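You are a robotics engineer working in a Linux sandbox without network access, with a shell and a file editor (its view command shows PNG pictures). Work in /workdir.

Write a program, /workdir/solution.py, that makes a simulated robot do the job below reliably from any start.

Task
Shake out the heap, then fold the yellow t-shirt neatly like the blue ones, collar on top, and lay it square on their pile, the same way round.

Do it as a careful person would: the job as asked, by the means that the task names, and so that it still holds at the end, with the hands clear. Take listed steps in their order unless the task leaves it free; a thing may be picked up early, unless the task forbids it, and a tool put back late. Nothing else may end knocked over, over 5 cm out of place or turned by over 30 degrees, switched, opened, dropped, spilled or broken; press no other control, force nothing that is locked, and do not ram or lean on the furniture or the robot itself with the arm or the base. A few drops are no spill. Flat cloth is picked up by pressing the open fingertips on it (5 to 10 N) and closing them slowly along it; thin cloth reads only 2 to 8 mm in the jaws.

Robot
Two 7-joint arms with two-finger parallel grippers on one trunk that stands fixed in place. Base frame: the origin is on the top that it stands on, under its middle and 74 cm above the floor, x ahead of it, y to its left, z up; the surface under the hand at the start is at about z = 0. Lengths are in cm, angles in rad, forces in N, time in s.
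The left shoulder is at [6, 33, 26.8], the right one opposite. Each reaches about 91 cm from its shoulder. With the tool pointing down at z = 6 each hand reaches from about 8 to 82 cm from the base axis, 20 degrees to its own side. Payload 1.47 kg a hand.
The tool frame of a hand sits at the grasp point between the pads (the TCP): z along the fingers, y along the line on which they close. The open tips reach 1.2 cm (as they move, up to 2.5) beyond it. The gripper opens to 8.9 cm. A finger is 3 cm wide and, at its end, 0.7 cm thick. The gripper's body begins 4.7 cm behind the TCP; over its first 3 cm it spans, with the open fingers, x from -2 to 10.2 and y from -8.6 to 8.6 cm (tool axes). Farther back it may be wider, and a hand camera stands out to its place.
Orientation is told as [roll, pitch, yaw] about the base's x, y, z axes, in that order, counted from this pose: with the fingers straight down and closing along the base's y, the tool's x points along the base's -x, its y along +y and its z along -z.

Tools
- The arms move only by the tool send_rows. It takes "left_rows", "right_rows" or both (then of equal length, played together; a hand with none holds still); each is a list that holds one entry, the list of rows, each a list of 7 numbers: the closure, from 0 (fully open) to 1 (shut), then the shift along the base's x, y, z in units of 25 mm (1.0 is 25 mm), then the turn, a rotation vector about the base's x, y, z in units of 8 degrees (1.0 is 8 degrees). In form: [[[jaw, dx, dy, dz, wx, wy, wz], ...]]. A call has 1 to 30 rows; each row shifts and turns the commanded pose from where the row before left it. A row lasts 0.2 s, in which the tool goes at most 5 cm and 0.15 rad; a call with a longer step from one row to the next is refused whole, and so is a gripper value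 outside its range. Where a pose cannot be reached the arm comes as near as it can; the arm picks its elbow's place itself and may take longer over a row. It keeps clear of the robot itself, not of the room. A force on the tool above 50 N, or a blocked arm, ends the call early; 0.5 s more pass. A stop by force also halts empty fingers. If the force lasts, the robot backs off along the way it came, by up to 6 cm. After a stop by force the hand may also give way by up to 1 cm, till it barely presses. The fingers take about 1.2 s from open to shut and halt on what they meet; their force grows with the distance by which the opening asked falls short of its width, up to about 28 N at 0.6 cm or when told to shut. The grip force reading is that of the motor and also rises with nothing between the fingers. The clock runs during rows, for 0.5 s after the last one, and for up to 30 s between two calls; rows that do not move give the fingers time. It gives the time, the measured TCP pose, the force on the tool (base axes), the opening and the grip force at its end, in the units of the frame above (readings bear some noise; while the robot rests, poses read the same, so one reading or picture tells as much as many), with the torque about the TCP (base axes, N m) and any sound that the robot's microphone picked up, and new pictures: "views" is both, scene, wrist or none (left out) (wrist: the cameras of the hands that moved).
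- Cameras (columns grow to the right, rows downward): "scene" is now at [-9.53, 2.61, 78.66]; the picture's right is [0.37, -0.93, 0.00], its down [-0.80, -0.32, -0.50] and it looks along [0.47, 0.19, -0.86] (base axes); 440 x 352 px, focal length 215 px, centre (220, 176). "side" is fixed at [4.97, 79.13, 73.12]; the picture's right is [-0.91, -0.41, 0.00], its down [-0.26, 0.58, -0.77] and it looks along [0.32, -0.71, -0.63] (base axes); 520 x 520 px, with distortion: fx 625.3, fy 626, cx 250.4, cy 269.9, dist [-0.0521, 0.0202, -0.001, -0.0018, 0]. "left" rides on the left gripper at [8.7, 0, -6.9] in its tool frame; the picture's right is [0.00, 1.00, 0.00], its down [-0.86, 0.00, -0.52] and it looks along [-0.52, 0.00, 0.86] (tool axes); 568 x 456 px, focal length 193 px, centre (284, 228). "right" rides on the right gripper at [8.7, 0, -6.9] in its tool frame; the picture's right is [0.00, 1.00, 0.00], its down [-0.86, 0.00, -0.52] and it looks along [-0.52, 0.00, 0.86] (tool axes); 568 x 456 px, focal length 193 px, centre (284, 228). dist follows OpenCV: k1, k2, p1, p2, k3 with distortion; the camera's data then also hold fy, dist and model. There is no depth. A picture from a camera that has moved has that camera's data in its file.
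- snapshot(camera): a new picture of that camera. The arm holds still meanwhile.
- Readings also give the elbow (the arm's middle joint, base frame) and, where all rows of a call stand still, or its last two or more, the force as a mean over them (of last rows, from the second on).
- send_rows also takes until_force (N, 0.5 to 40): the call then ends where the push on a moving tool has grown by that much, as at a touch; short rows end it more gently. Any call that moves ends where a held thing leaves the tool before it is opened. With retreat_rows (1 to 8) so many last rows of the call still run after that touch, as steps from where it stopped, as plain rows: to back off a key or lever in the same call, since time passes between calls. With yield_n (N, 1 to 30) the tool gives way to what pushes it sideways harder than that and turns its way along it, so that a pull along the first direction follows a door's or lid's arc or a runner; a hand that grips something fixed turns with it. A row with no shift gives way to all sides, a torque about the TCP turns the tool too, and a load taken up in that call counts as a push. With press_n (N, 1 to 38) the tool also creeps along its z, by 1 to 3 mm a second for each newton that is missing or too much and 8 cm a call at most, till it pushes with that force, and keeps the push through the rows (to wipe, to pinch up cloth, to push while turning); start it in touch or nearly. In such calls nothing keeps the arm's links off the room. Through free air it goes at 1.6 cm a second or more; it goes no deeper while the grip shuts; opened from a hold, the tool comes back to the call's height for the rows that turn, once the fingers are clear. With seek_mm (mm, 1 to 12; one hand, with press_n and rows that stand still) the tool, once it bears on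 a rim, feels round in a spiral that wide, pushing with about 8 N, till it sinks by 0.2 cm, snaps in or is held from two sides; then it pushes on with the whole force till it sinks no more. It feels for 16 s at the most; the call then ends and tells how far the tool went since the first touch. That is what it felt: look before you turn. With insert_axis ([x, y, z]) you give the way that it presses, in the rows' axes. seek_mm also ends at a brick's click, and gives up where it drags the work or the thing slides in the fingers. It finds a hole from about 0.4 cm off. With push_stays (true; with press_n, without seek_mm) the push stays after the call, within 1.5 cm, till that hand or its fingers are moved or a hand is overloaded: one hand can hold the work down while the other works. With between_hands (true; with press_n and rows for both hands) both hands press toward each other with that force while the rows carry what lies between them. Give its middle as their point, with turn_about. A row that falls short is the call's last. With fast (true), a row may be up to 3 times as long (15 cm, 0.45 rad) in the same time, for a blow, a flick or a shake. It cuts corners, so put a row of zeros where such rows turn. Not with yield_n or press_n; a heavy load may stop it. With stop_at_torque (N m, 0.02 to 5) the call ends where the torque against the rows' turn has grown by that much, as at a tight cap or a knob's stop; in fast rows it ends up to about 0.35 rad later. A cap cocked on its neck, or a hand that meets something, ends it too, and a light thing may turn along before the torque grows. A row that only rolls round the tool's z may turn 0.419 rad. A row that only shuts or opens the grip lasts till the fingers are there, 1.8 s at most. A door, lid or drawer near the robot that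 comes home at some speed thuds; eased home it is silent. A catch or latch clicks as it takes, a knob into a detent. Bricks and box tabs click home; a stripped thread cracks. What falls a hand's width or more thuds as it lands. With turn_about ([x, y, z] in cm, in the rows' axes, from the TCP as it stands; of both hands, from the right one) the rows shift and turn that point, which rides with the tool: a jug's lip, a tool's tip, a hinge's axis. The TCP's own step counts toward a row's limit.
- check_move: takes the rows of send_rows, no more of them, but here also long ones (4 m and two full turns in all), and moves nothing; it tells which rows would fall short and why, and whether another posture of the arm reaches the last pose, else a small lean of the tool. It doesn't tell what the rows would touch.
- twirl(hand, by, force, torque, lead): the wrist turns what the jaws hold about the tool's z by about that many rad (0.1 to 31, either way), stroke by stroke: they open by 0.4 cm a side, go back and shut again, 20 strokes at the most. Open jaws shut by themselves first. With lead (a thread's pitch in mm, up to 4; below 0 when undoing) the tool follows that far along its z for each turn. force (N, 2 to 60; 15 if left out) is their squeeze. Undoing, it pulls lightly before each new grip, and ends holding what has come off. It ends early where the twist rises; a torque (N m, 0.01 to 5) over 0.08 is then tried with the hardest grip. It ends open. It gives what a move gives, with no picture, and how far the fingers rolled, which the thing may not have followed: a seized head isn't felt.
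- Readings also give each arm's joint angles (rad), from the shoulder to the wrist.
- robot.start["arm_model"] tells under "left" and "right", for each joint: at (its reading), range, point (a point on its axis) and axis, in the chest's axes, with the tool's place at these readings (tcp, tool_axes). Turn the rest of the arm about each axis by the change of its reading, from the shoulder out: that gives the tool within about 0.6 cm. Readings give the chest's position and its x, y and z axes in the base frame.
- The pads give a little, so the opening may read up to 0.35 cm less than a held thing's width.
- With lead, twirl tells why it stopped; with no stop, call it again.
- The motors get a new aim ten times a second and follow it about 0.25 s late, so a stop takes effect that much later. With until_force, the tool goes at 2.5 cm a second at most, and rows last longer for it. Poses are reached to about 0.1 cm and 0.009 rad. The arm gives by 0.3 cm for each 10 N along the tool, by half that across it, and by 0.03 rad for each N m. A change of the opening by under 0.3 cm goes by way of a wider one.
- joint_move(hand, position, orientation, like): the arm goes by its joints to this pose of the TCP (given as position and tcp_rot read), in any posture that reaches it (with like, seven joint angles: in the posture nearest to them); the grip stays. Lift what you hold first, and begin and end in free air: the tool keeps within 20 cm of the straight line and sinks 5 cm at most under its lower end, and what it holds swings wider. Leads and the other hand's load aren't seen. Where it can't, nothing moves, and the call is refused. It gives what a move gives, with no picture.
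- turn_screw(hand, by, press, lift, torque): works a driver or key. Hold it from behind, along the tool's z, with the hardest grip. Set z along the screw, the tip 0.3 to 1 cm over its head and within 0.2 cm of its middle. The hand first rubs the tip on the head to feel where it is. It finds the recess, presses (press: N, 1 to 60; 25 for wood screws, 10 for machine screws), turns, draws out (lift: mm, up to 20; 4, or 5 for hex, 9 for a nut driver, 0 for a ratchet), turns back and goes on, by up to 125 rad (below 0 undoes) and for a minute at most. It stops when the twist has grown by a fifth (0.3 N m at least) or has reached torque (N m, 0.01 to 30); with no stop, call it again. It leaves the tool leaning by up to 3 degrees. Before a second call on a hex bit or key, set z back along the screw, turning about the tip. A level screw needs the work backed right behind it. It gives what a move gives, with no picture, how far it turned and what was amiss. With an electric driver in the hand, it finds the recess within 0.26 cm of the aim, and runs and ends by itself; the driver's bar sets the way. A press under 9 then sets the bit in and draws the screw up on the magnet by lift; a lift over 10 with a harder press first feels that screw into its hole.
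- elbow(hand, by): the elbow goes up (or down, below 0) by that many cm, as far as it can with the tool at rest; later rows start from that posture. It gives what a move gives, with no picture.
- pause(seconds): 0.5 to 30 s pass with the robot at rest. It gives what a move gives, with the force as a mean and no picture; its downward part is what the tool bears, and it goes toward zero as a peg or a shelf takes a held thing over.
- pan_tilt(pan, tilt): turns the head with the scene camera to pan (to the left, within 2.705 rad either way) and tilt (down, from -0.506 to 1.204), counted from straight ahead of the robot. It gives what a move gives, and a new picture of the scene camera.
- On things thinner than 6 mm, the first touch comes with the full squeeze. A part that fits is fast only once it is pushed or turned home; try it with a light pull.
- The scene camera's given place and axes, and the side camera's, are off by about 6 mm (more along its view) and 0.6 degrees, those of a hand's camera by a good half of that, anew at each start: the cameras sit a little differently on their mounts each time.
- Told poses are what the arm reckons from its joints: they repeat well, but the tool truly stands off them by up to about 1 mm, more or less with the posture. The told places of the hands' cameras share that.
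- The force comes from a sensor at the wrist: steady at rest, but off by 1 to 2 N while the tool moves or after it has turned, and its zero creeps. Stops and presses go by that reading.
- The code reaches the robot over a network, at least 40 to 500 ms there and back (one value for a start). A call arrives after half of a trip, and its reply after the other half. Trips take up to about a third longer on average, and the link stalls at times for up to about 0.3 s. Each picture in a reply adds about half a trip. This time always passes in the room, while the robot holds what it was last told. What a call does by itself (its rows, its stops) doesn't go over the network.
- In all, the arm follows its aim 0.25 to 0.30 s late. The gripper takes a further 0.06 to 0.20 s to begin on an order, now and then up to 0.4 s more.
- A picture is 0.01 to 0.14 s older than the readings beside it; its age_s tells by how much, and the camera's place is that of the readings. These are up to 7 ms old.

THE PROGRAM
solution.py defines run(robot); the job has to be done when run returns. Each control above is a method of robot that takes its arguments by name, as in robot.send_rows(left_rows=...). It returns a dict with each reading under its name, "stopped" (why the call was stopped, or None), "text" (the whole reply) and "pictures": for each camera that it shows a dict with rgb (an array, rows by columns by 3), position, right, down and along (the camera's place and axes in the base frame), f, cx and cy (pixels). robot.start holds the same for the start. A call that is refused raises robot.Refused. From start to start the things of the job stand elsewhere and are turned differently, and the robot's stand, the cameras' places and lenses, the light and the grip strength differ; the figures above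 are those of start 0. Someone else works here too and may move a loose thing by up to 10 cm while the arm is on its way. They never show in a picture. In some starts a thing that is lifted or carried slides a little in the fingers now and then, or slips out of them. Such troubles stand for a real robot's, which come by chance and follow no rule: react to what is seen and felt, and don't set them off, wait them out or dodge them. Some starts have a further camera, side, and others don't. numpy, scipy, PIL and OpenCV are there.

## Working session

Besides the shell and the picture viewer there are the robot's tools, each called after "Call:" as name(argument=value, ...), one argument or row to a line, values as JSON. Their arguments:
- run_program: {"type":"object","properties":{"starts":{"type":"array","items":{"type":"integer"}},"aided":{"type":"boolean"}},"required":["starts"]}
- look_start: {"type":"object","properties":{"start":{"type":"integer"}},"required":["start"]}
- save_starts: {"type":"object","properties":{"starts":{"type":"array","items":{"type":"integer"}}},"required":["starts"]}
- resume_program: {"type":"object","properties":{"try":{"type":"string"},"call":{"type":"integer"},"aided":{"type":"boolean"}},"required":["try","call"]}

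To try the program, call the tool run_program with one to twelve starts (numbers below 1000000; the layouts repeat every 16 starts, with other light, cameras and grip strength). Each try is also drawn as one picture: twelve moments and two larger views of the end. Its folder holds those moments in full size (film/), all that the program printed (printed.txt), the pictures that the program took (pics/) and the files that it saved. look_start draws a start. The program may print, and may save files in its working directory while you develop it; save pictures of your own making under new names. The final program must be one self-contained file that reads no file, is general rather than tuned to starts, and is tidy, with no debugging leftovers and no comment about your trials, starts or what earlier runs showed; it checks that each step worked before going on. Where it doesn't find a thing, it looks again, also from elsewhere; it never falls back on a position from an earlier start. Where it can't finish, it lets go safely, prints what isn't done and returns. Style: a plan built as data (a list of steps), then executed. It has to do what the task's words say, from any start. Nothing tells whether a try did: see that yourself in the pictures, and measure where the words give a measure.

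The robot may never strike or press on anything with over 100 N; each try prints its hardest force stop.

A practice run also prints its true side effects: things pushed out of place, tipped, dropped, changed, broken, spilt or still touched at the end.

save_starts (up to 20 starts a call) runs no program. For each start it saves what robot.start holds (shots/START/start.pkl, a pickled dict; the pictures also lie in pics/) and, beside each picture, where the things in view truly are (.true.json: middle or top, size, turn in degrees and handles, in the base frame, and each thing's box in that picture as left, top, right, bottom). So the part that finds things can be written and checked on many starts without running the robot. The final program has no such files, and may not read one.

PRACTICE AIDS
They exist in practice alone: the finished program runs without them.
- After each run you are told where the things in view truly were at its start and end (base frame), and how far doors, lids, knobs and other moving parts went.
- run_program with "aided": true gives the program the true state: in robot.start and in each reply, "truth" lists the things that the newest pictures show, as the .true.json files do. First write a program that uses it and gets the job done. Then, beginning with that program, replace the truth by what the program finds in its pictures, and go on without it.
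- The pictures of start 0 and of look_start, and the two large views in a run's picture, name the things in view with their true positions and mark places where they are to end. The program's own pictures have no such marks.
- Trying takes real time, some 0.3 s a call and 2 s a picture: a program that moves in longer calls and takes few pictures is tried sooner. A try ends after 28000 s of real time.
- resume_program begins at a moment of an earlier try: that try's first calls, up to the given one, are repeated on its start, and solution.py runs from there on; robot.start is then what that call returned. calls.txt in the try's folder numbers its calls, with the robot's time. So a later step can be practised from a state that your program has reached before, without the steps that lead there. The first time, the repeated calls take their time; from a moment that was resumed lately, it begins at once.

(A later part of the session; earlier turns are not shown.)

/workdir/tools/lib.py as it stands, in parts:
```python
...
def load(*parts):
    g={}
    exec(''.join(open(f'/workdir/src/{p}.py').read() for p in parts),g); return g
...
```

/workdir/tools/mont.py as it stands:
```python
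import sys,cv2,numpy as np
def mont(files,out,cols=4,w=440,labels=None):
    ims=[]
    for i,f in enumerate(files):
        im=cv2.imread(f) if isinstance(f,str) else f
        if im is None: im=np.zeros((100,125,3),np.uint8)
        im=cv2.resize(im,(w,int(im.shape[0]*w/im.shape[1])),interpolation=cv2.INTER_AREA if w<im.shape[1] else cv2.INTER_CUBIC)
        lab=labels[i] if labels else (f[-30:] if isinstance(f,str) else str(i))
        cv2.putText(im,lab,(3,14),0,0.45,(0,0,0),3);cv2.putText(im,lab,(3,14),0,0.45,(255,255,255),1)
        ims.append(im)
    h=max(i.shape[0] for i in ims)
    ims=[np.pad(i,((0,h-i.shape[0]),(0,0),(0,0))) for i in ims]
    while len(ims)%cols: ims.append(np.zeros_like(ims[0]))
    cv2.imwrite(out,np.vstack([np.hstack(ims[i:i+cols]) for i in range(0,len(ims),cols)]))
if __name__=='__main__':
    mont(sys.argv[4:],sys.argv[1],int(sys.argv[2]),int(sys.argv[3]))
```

View /workdir/view/a.png

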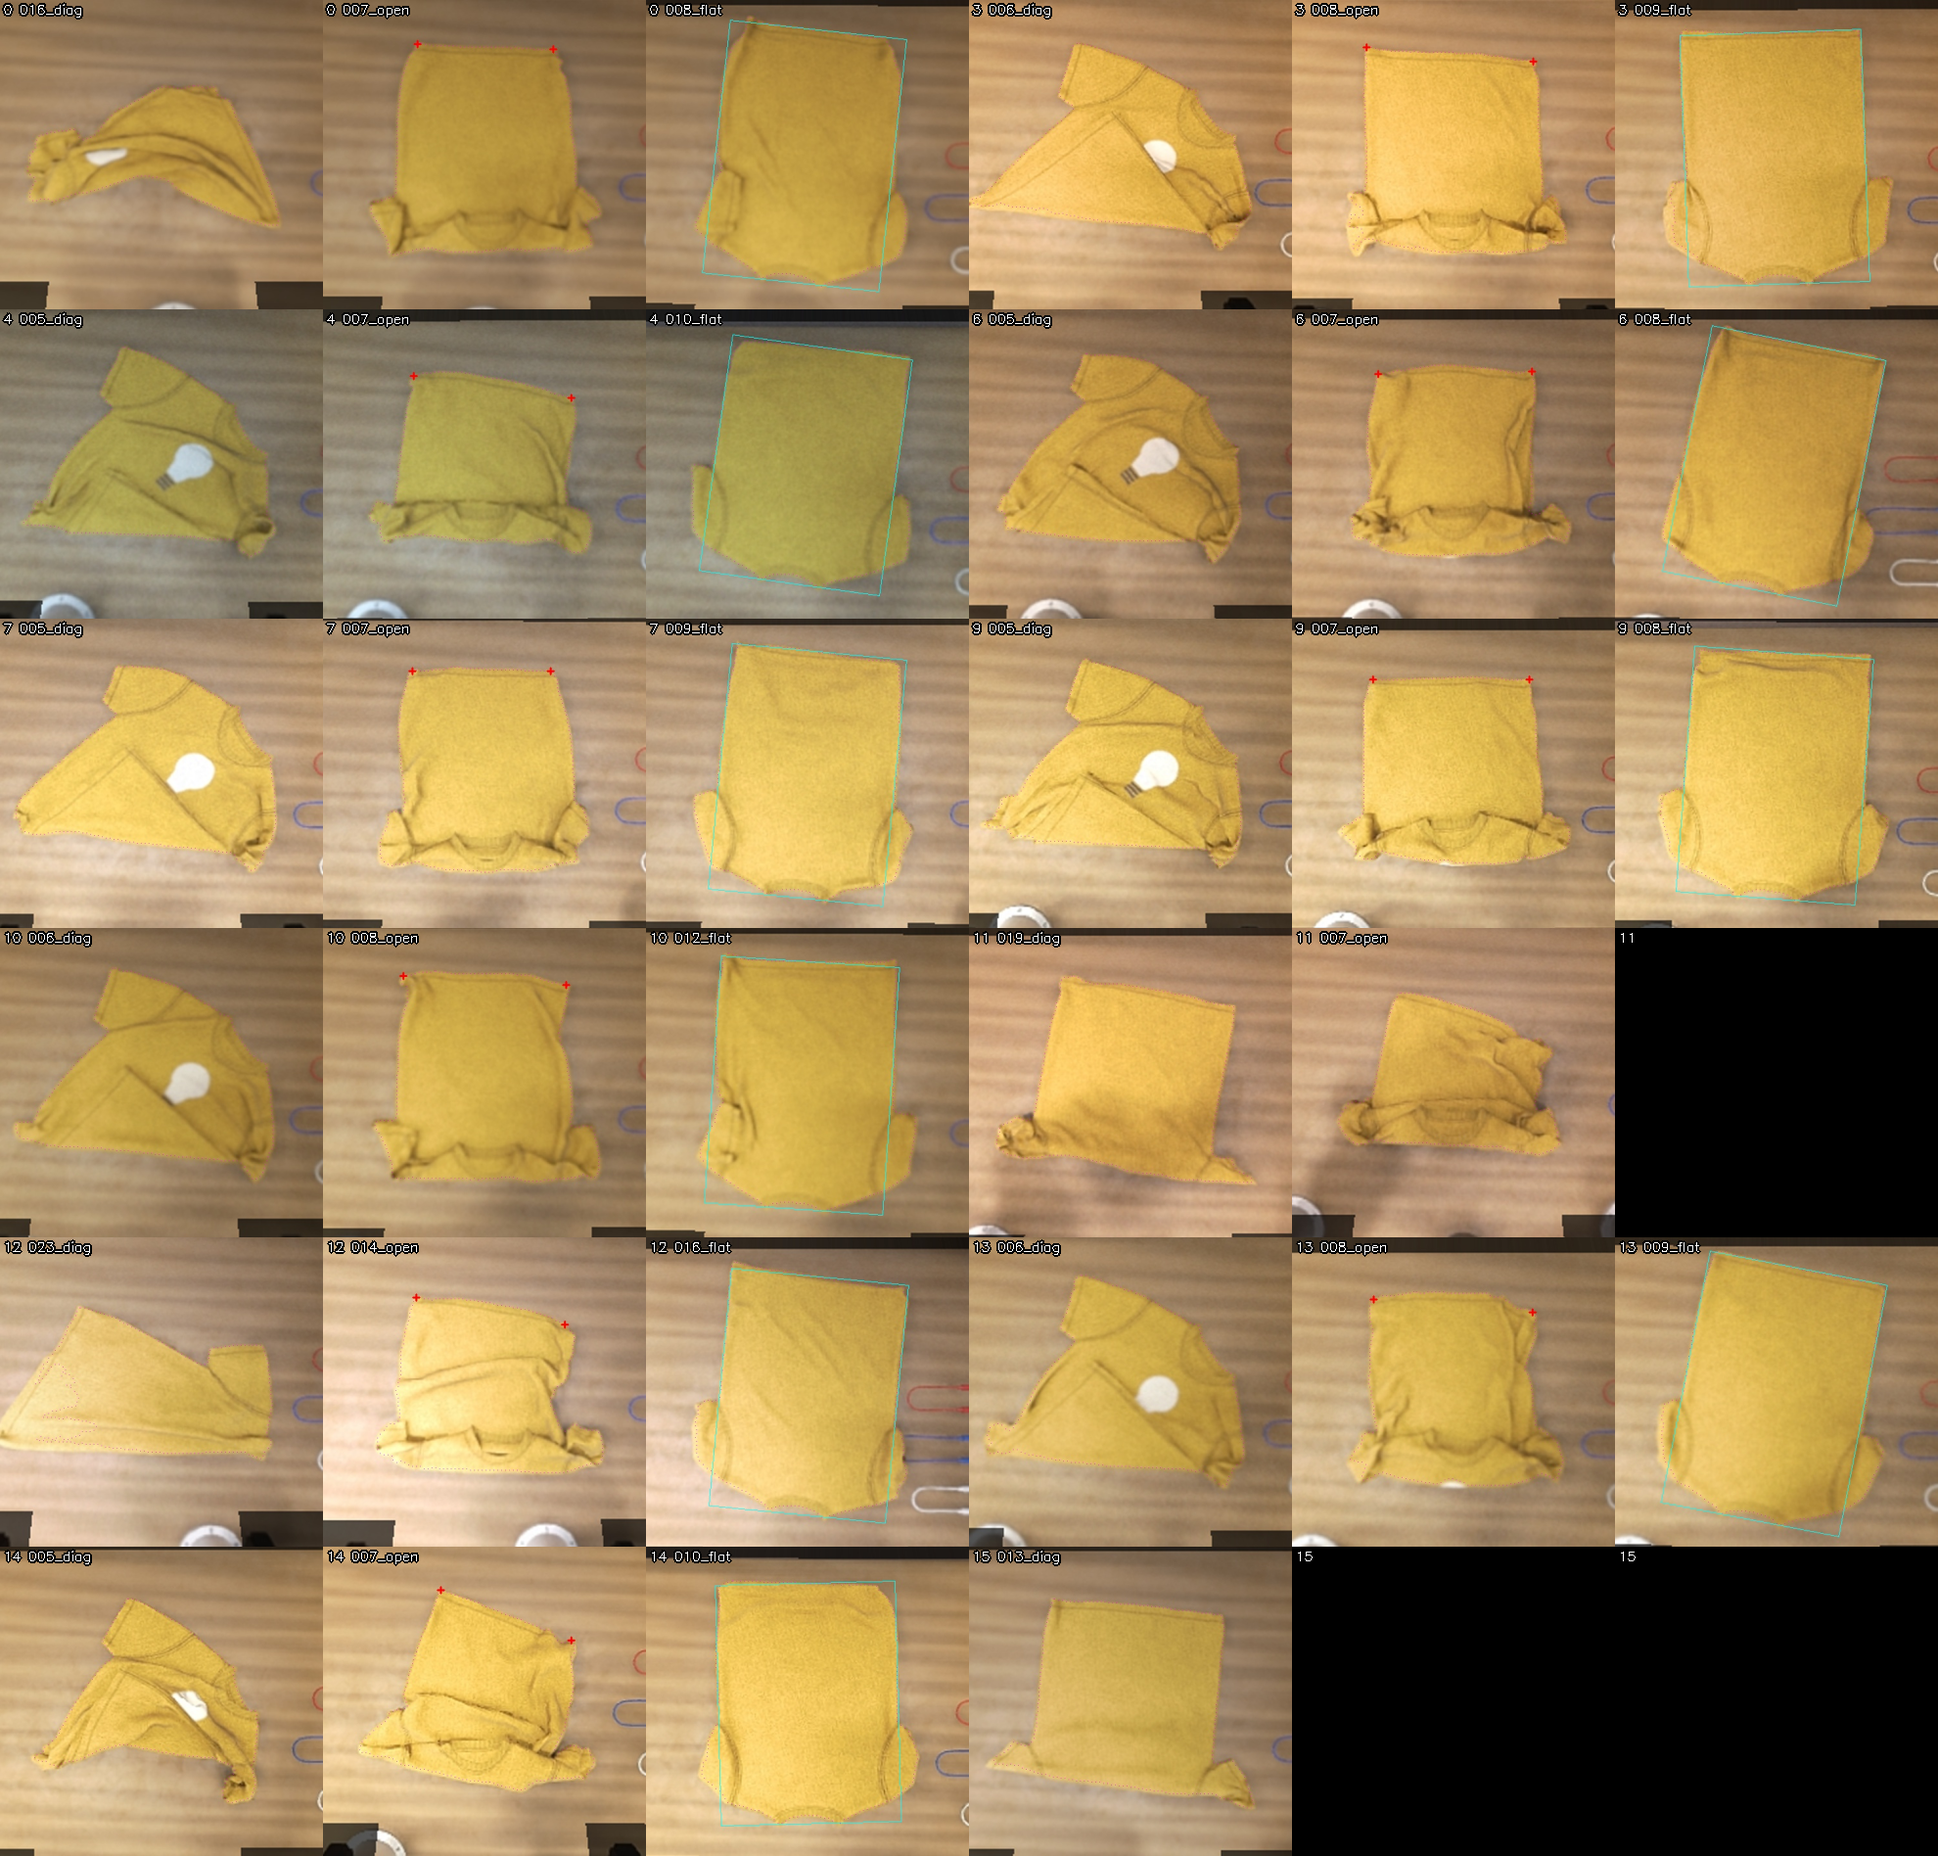

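```bash
cd /workdir && for s in 3 4 6 7 9 10 12 13 14; do echo "== $s"; grep -a -E '^(VARIANT|side|flap)' runs/026_start$s/log.txt | sed -e "s/'short.*'hem_in'/'hem_in'/" -e "s/'over.*//" | cut -c1-170; done; python3 - <<'E'
import sys,glob; sys.path.insert(0,'/workdir/tools')
from mont import mont
fs=[];ls=[]
for s in (3,4,6,9,13,7,10,12,14):
    d=f'/workdir/runs/026_start{s}'
    g=sorted(glob.glob(d+'/v*side.jpg')); g=(g if len(g)==4 else [g[0],'none','none',g[-1]])
    g+= (sorted(glob.glob(d+'/v*packet.jpg'))[:1] or ['none'])+(sorted(glob.glob(d+'/v*load.jpg'))[:1] or ['none'])
    fs+=g; ls+=[f'{s} '+f.split('/')[-1][1:-4] for f in g]
mont(fs[:30],'/workdir/view/a.png',6,330,ls[:30]); mont(fs[30:],'/workdir/view/b.png',6,330,ls[30:])
E
```

```text
== 3
VARIANT {'hem_in': 2.0, 'hem_half': 8.5, 'pull': 0.0, 'pair': True, 
flap -1 -12.2 19.2 8.3 right 0.05
flap -1 22.0 14.8 5.8 left -3.19
side -1 <45.6 7.6 2.1deg 48.9x35.0> 15.6 20.2 20.8 18.8 17.4 17.5 17.5 17.6 17.7 | 10.1 10.1 10.0 10.2 10.1 10.1 9.8 9.7 9.4
flap 1 -12.2 18.0 7.2 left 0.01
side 1 <45.6 7.8 1.2deg 48.9x35.0> 9.6 10.0 9.9 10.3 11.0 11.1 12.5 15.4 17.5 | 10.1 10.0 10.1 10.2 10.0 10.1 9.8 9.6 9.2
flap 1 19.8 15.1 6.1 left -3.01
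side 1 <45.7 7.7 0.9deg 48.9x35.0> 10.1 10.3 9.9 10.3 10.3 10.2 9.9 10.0 10.0 | 10.2 10.0 10.1 10.2 10.0 9.8 9.9 9.5 9.3
== 4
VARIANT {'hem_in': 2.0, 'hem_half': 9.3, 'pull': 0.0, 'pair': True, 
flap -1 -11.5 19.5 8.8 right -0.1
flap -1 21.2 14.5 4.7 left -3.24
side -1 <42.6 11.1 -8.0deg 46.2x35.1> 16.8 20.0 20.9 21.6 17.7 17.4 17.3 17.2 16.4 | 9.8 9.9 10.0 10.0 9.9 10.1 10.0 9.7 9.1
flap 1 -11.5 18.3 7.6 left -0.15
side 1 <42.4 11.4 -9.0deg 46.2x35.1> 10.4 10.6 10.9 10.9 11.1 11.7 14.2 16.2 16.2 | 9.6 9.9 9.9 9.9 9.9 9.9 9.9 9.7 9.2
flap 1 18.6 13.6 3.8 left -3.04
side 1 <42.7 11.2 -9.4deg 46.2x35.1> 10.9 11.0 11.0 10.8 10.6 10.6 9.8 9.2 8.4 | 9.4 9.6 9.8 9.8 10.0 9.9 9.7 9.4 9.0
== 6
VARIANT {'hem_in': 2.0, 'hem_half': 8.5, 'pull': 0.0, 'pair': True, 
flap -1 -12.1 18.9 8.0 right -0.19
flap -1 22.1 14.3 5.3 left -3.3
side -1 <40.7 8.8 -10.9deg 48.6x34.4> 16.1 18.6 18.2 17.5 17.5 17.4 17.4 16.7 15.8 | 10.9 11.1 10.8 10.9 10.6 10.4 10.0 9.4 9.0
flap 1 -12.1 16.1 5.2 left -0.23
flap 1 21.9 12.6 3.6 right 3.33
side 1 <40.9 8.9 -11.1deg 48.6x34.4> 10.6 10.1 10.2 9.8 9.7 9.2 8.6 7.1 6.9 | 10.8 11.1 11.1 11.1 10.9 10.5 10.1 9.5 8.7
== 7
VARIANT {'hem_in': 2.0, 'hem_half': 9.3, 'pull': 0.0, 'pair': False, 
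flap -1 -12.0 18.0 7.1 right -0.1
side -1 <42.6 4.0 -5.8deg 47.9x33.9> 16.9 19.5 21.0 17.0 17.2 17.2 17.0 16.7 16.0 | 11.0 11.5 11.5 11.7 11.7 13.2 14.7 15.4 15.4
flap -1 19.1 13.0 3.2 right -0.06
side -1 <43.4 4.1 -3.6deg 47.9x33.9> 17.3 19.6 21.2 17.0 17.3 17.1 16.9 16.7 16.0 | 11.1 11.5 11.6 11.6 11.8 12.0 12.2 11.4 10.0
flap 1 -12.0 18.4 7.5 left -0.05
side 1 <43.3 4.1 -3.8deg 47.9x33.9> 10.0 10.3 10.1 10.5 11.0 11.6 12.2 13.8 14.8 | 11.1 11.5 11.5 11.6 11.8 12.0 12.1 11.3 10.0
flap 1 18.5 12.7 2.9 left -0.08
side 1 <44.3 3.9 -7.1deg 47.9x33.9> 10.1 10.5 10.3 10.5 10.6 11.0 10.8 9.9 10.8 | 11.1 11.7 11.8 11.8 12.1 12.0 11.9 10.8 9.2
== 9
VARIANT {'hem_in': 4.0, 'hem_half': 8.5, 'pull': 0.0, 'pair': True, 
flap -1 -12.0 19.4 8.7 right -0.05
flap -1 20.4 14.2 5.2 left -3.25
side -1 <40.9 10.0 -4.9deg 47.8x34.7> 16.2 19.9 21.6 18.9 17.4 17.3 17.2 17.4 16.4 | 10.7 10.8 10.6 10.7 10.5 10.3 10.1 9.7 9.0
flap 1 -12.0 18.2 7.5 left -0.08
side 1 <41.0 10.0 -5.1deg 47.8x34.7> 10.1 10.0 10.0 9.9 10.1 10.3 13.0 15.7 16.9 | 10.8 10.8 10.9 10.7 10.5 10.3 10.1 9.7 9.0
flap 1 16.3 15.0 6.0 left -0.1
side 1 <41.9 9.7 -7.6deg 47.8x34.7> 10.4 10.3 10.1 9.9 9.8 9.7 9.3 9.0 9.1 | 10.6 10.9 10.8 10.9 10.5 10.0 9.4 8.7 7.8
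== 10
VARIANT {'hem_in': 2.0, 'hem_half': 7.8, 'pull': 0.0, 'pair': False, 
flap -1 -12.0 19.8 9.0 right -0.06
side -1 <44.3 9.8 -3.7deg 48.1x34.6> 14.5 19.0 17.1 15.4 16.5 17.1 17.4 17.5 17.1 | 10.4 10.8 10.7 11.1 11.1 11.7 12.2 12.9 13.0
flap -1 22.9 10.9 2.6 right 3.09
side -1 <44.5 9.8 -4.2deg 48.1x34.6> 15.3 18.7 16.8 15.4 16.5 17.2 17.5 17.4 16.8 | 10.5 10.9 11.0 11.2 11.6 11.7 11.1 10.2 9.6
flap 1 -12.0 16.1 5.3 left -0.07
side 1 <44.5 9.8 -4.4deg 48.1x34.6> 10.3 10.4 10.8 11.2 11.8 12.7 13.4 13.7 14.6 | 10.6 10.9 11.0 11.4 11.5 11.9 11.3 10.1 9.5
flap 1 22.0 11.9 3.6 left -3.06
side 1 <44.6 9.8 -4.8deg 48.1x34.6> 10.6 10.5 10.4 10.6 10.6 10.2 8.9 7.5 6.7 | 10.5 10.8 11.2 11.5 11.6 11.7 11.0 10.1 9.4
== 12
VARIANT {'hem_in': 2.0, 'hem_half': 8.5, 'pull': 1.0, 'pair': False, 
flap -1 -11.6 17.9 7.1 right -0.11
side -1 <44.7 32.7 -5.5deg 46.3x34.3> 14.7 20.4 21.1 21.1 17.0 17.0 17.2 16.9 17.2 | 10.0 10.3 10.3 10.6 10.9 13.1 15.2 16.5 16.6
flap -1 18.0 14.2 5.2 left -0.06
side -1 <46.0 32.8 -2.2deg 46.3x34.3> 15.5 20.4 21.1 21.0 17.0 16.9 16.8 17.0 17.2 | 10.3 10.4 10.2 10.3 10.3 9.9 9.7 9.0 8.3
flap 1 -11.6 18.9 8.2 left -0.02
side 1 <46.0 32.8 -1.8deg 46.3x34.3> 9.6 10.0 10.1 10.3 10.7 11.1 12.0 15.2 17.3 | 10.2 10.3 10.1 10.2 10.3 9.9 9.8 9.1 8.2
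flap 1 19.9 15.2 6.2 left 2.86
side 1 <46.0 32.8 -1.8deg 46.3x34.3> 9.6 10.0 10.1 10.3 10.7 10.9 10.8 10.7 10.3 | 10.2 10.3 10.1 10.2 10.3 9.9 9.8 9.1 8.5
== 13
VARIANT {'hem_in': 2.0, 'hem_half': 9.3, 'pull': 0.0, 'pair': True, 
flap -1 -12.4 19.8 8.8 right -0.18
flap -1 21.9 14.8 5.0 left -3.34
side -1 <40.5 5.7 -9.8deg 49.6x34.9> 15.9 19.4 20.5 18.0 17.5 17.5 17.4 17.3 16.9 | 10.2 10.4 10.2 10.4 10.5 10.4 10.4 10.1 9.7
flap 1 -12.4 18.0 7.0 left -0.21
flap 1 22.3 14.2 4.4 right 3.32
side 1 <40.7 5.8 -10.1deg 49.6x34.9> 10.9 10.8 10.3 10.2 10.1 10.0 9.6 9.3 9.6 | 10.1 10.3 10.2 10.4 10.5 10.4 10.3 10.0 9.4
== 14
VARIANT {'hem_in': 4.0, 'hem_half': 8.5, 'pull': 0.0, 'pair': False, 
flap -1 -11.7 18.3 7.5 right 0.06
side -1 <46.3 12.0 1.4deg 46.6x34.8> 16.5 20.6 19.7 18.4 17.5 17.6 17.5 16.9 16.8 | 9.5 9.7 9.8 9.6 10.3 12.4 14.7 15.6 14.0
flap -1 16.2 11.6 2.6 right 0.01
side -1 <47.0 12.1 3.6deg 46.6x34.8> 16.3 21.0 20.0 18.4 17.4 17.6 17.5 17.2 16.9 | 9.7 10.0 9.8 10.2 10.2 10.3 10.1 9.6 9.2
flap 1 -11.7 18.6 7.8 left 0.04
side 1 <47.0 12.1 3.6deg 46.6x34.8> 10.6 11.0 11.2 11.7 12.4 12.8 13.3 13.9 15.6 | 9.7 10.0 10.1 10.2 10.2 10.3 10.1 9.6 9.2
flap 1 19.3 14.3 5.3 left -2.94
side 1 <46.9 12.1 3.8deg 46.6x34.8> 10.7 11.1 11.5 11.9 12.3 12.0 11.7 11.4 10.8 | 9.7 10.0 10.0 10.1 10.2 10.3 10.1 9.7 9.3[ WARN:0@0.022] global loadsave.cpp:275 findDecoder imread_('none'): can't open/read file: check file path/integrity
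[ WARN:0@0.022] global loadsave.cpp:275 findDecoder imread_('none'): can't open/read file: check file path/integrity
[ WARN:0@0.030] global loadsave.cpp:275 findDecoder imread_('none'): can't open/read file: check file path/integrity
[ WARN:0@0.031] global loadsave.cpp:275 findDecoder imread_('none'): can't open/read file: check file path/integrity
[ WARN:0@0.037] global loadsave.cpp:275 findDecoder imread_('none'): can't open/read file: check file path/integrity
[ WARN:0@0.037] global loadsave.cpp:275 findDecoder imread_('none'): can't open/read file: check file path/integrity
[ WARN:0@0.044] global loadsave.cpp:275 findDecoder imread_('none'): can't open/read file: check file path/integrity
[ WARN:0@0.045] global loadsave.cpp:275 findDecoder imread_('none'): can't open/read file: check file path/integrity
[ WARN:0@0.051] global loadsave.cpp:275 findDecoder imread_('none'): can't open/read file: check file path/integrity
[ WARN:0@0.052] global loadsave.cpp:275 findDecoder imread_('none'): can't open/read file: check file path/integrity
[ WARN:0@0.167] global loadsave.cpp:275 findDecoder imread_('none'): can't open/read file: check file path/integrity
[ WARN:0@0.173] global loadsave.cpp:275 findDecoder imread_('none'): can't open/read file: check file path/integrity
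[ WARN:0@0.173] global loadsave.cpp:275 findDecoder imread_('none'): can't open/read file: check file path/integrity
```

View /workdir/view/a.png

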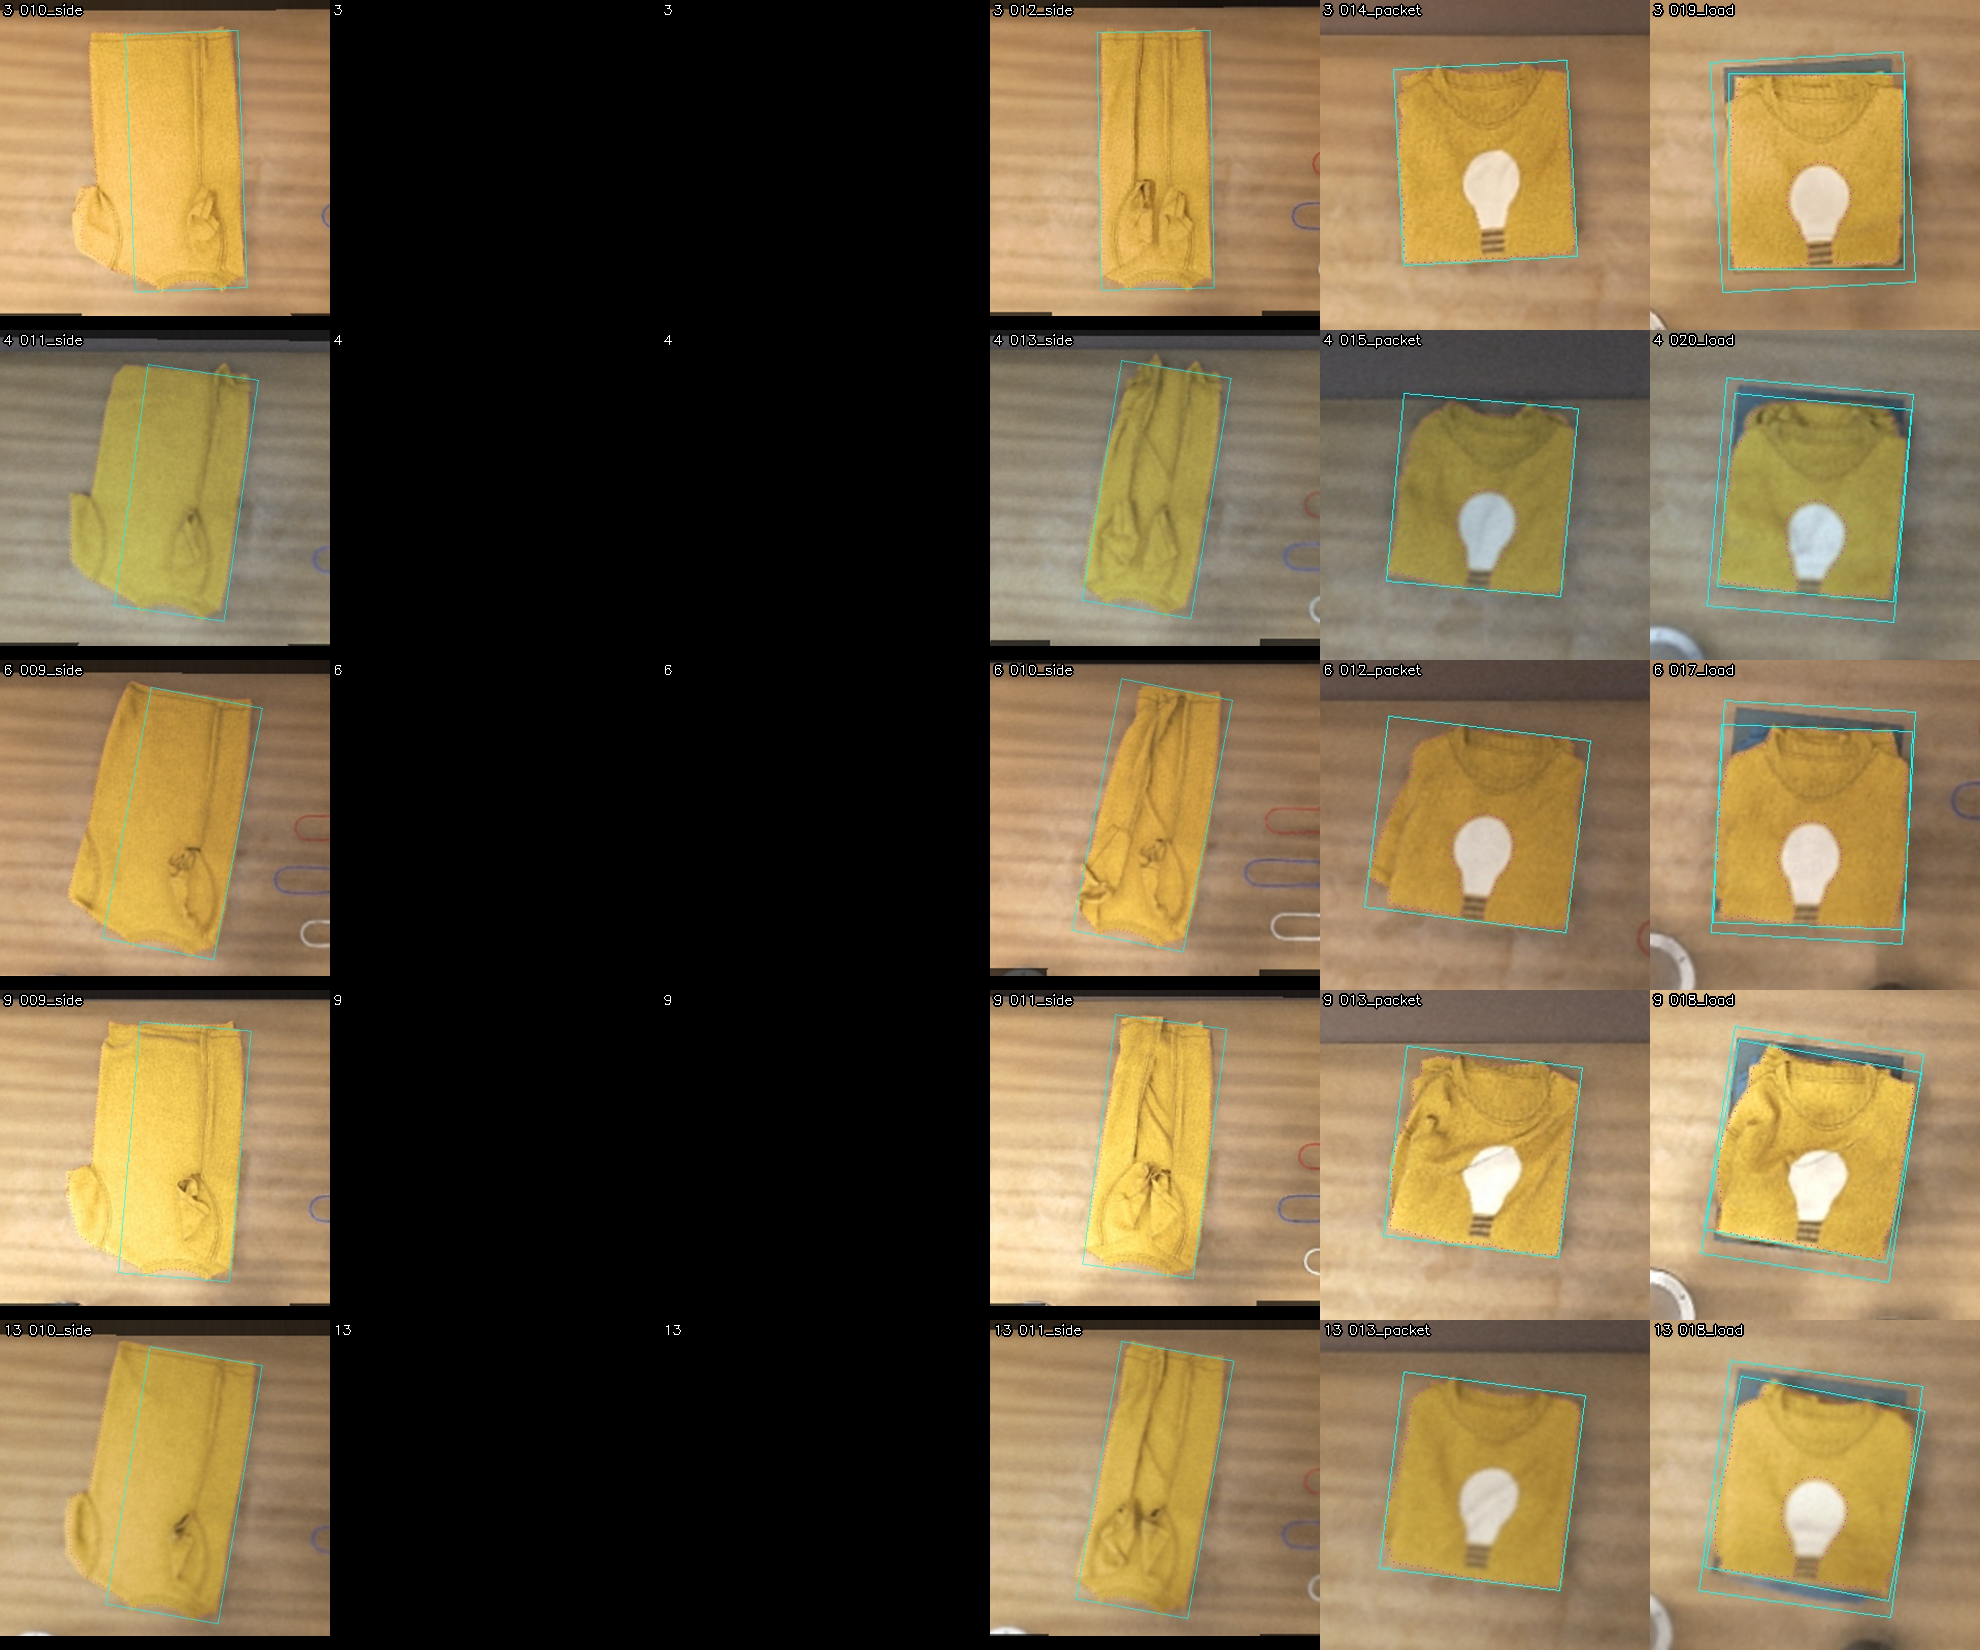

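View /workdir/view/b.png

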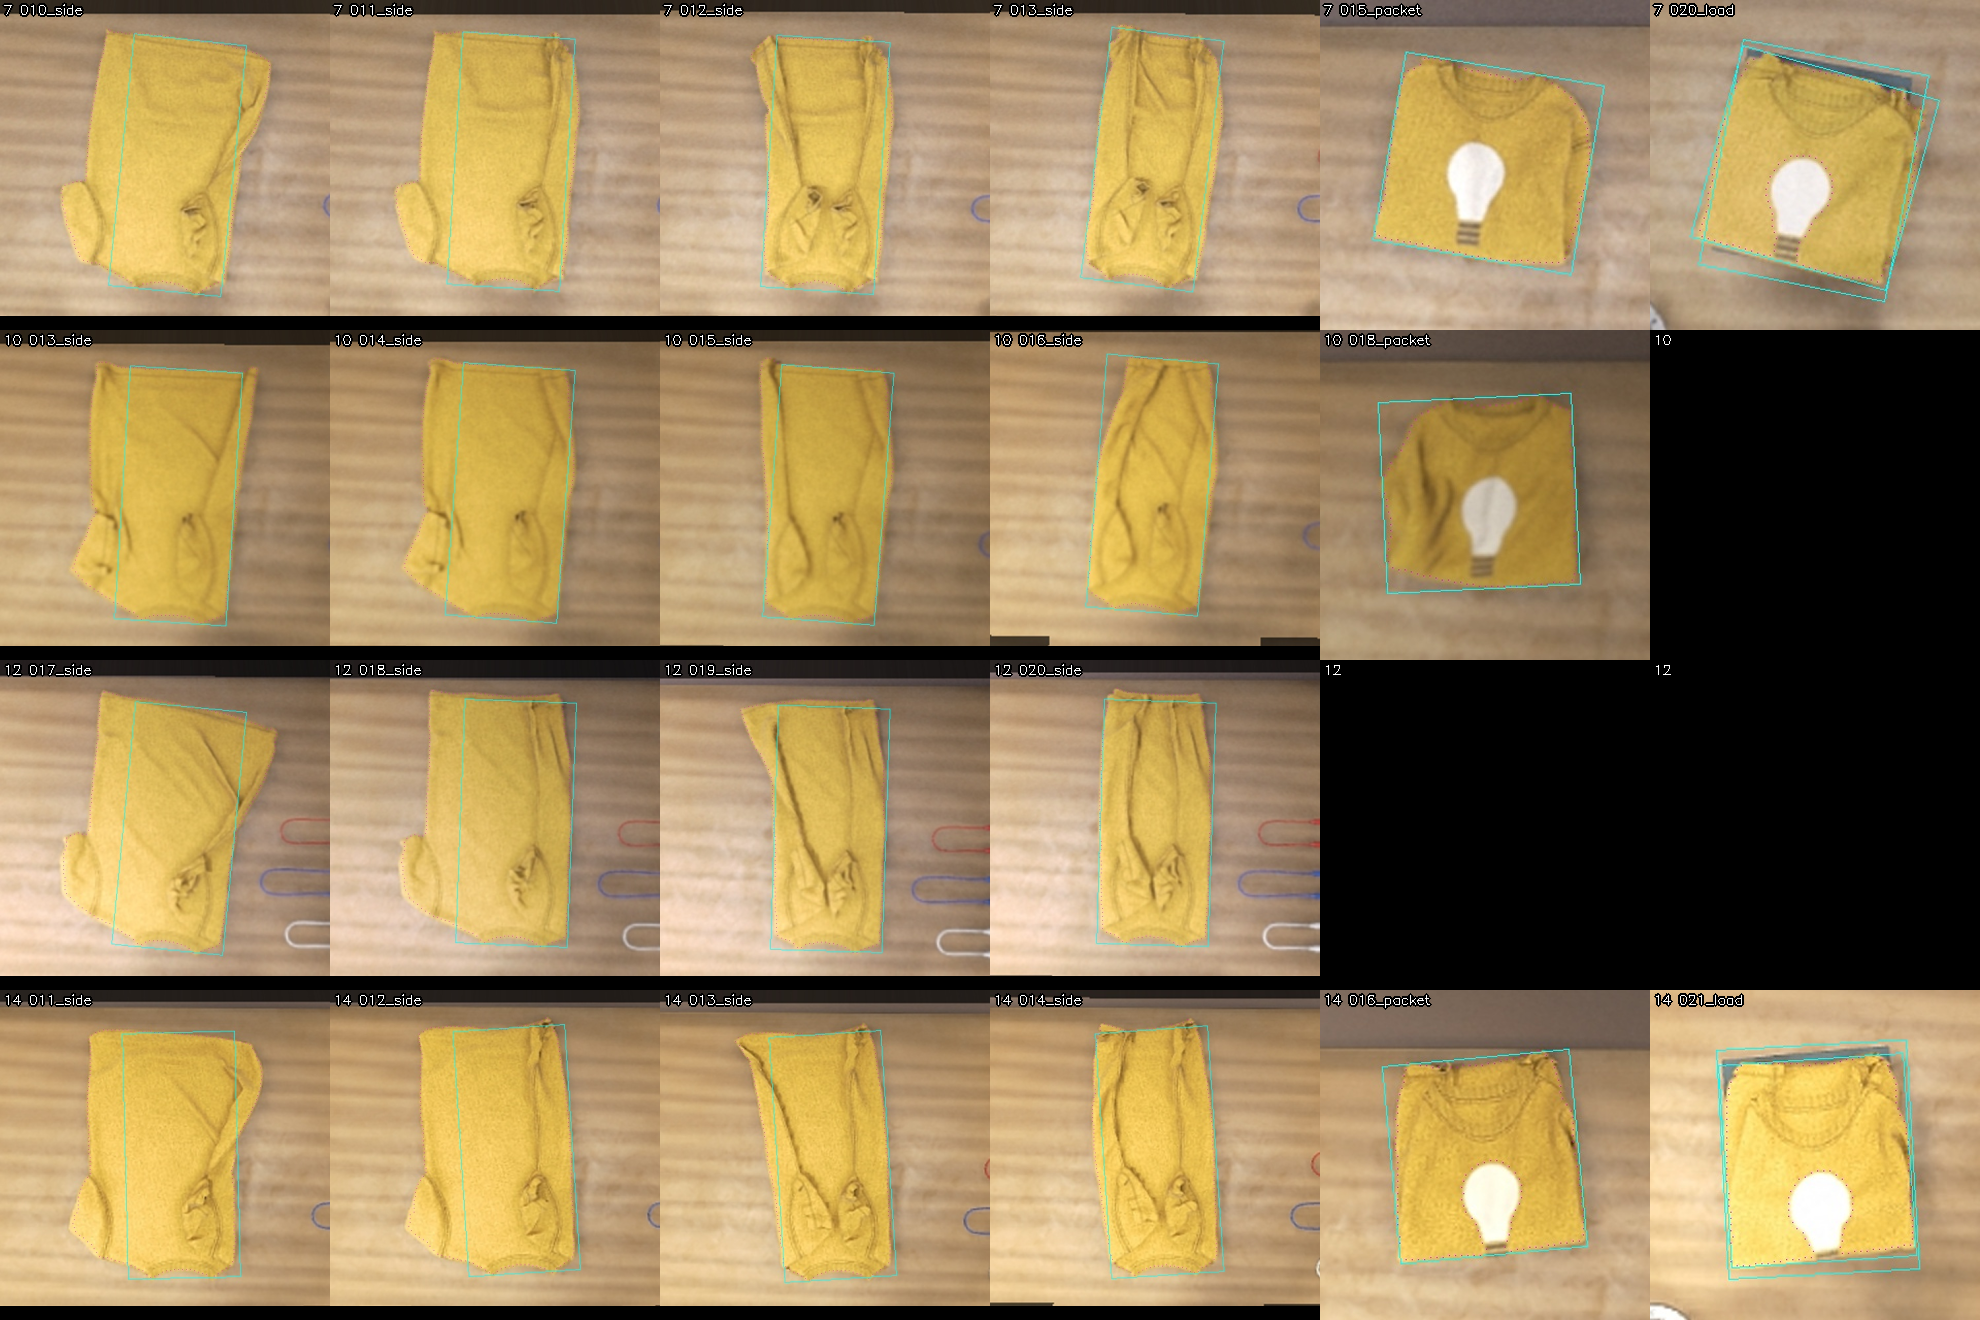

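```bash
cd /workdir && python3 - <<'E' 2>/dev/null
import sys,glob; sys.path.insert(0,'/workdir/tools')
from mont import mont
fs=[];ls=[]
for s in (0,11,12,15):
    g=[f for f in sorted(glob.glob(f'/workdir/runs/026_start{s}/v*.jpg')) if f.split('_')[-1][:-4] in('heap','line','diag')]
    if s in (0,11): g=g[3:]
    fs+=g; ls+=[f'{s} '+f.split('/')[-1][1:-4] for f in g]
print(len(fs)); mont(fs[:56],'/workdir/view/a.png',8,240,ls[:56])
E
grep -a -l 'left the tool\|slipped' runs/02[36]*/log.txt
```

```text
52
runs/023_start0/log.txt
runs/026_start12/log.txt
```

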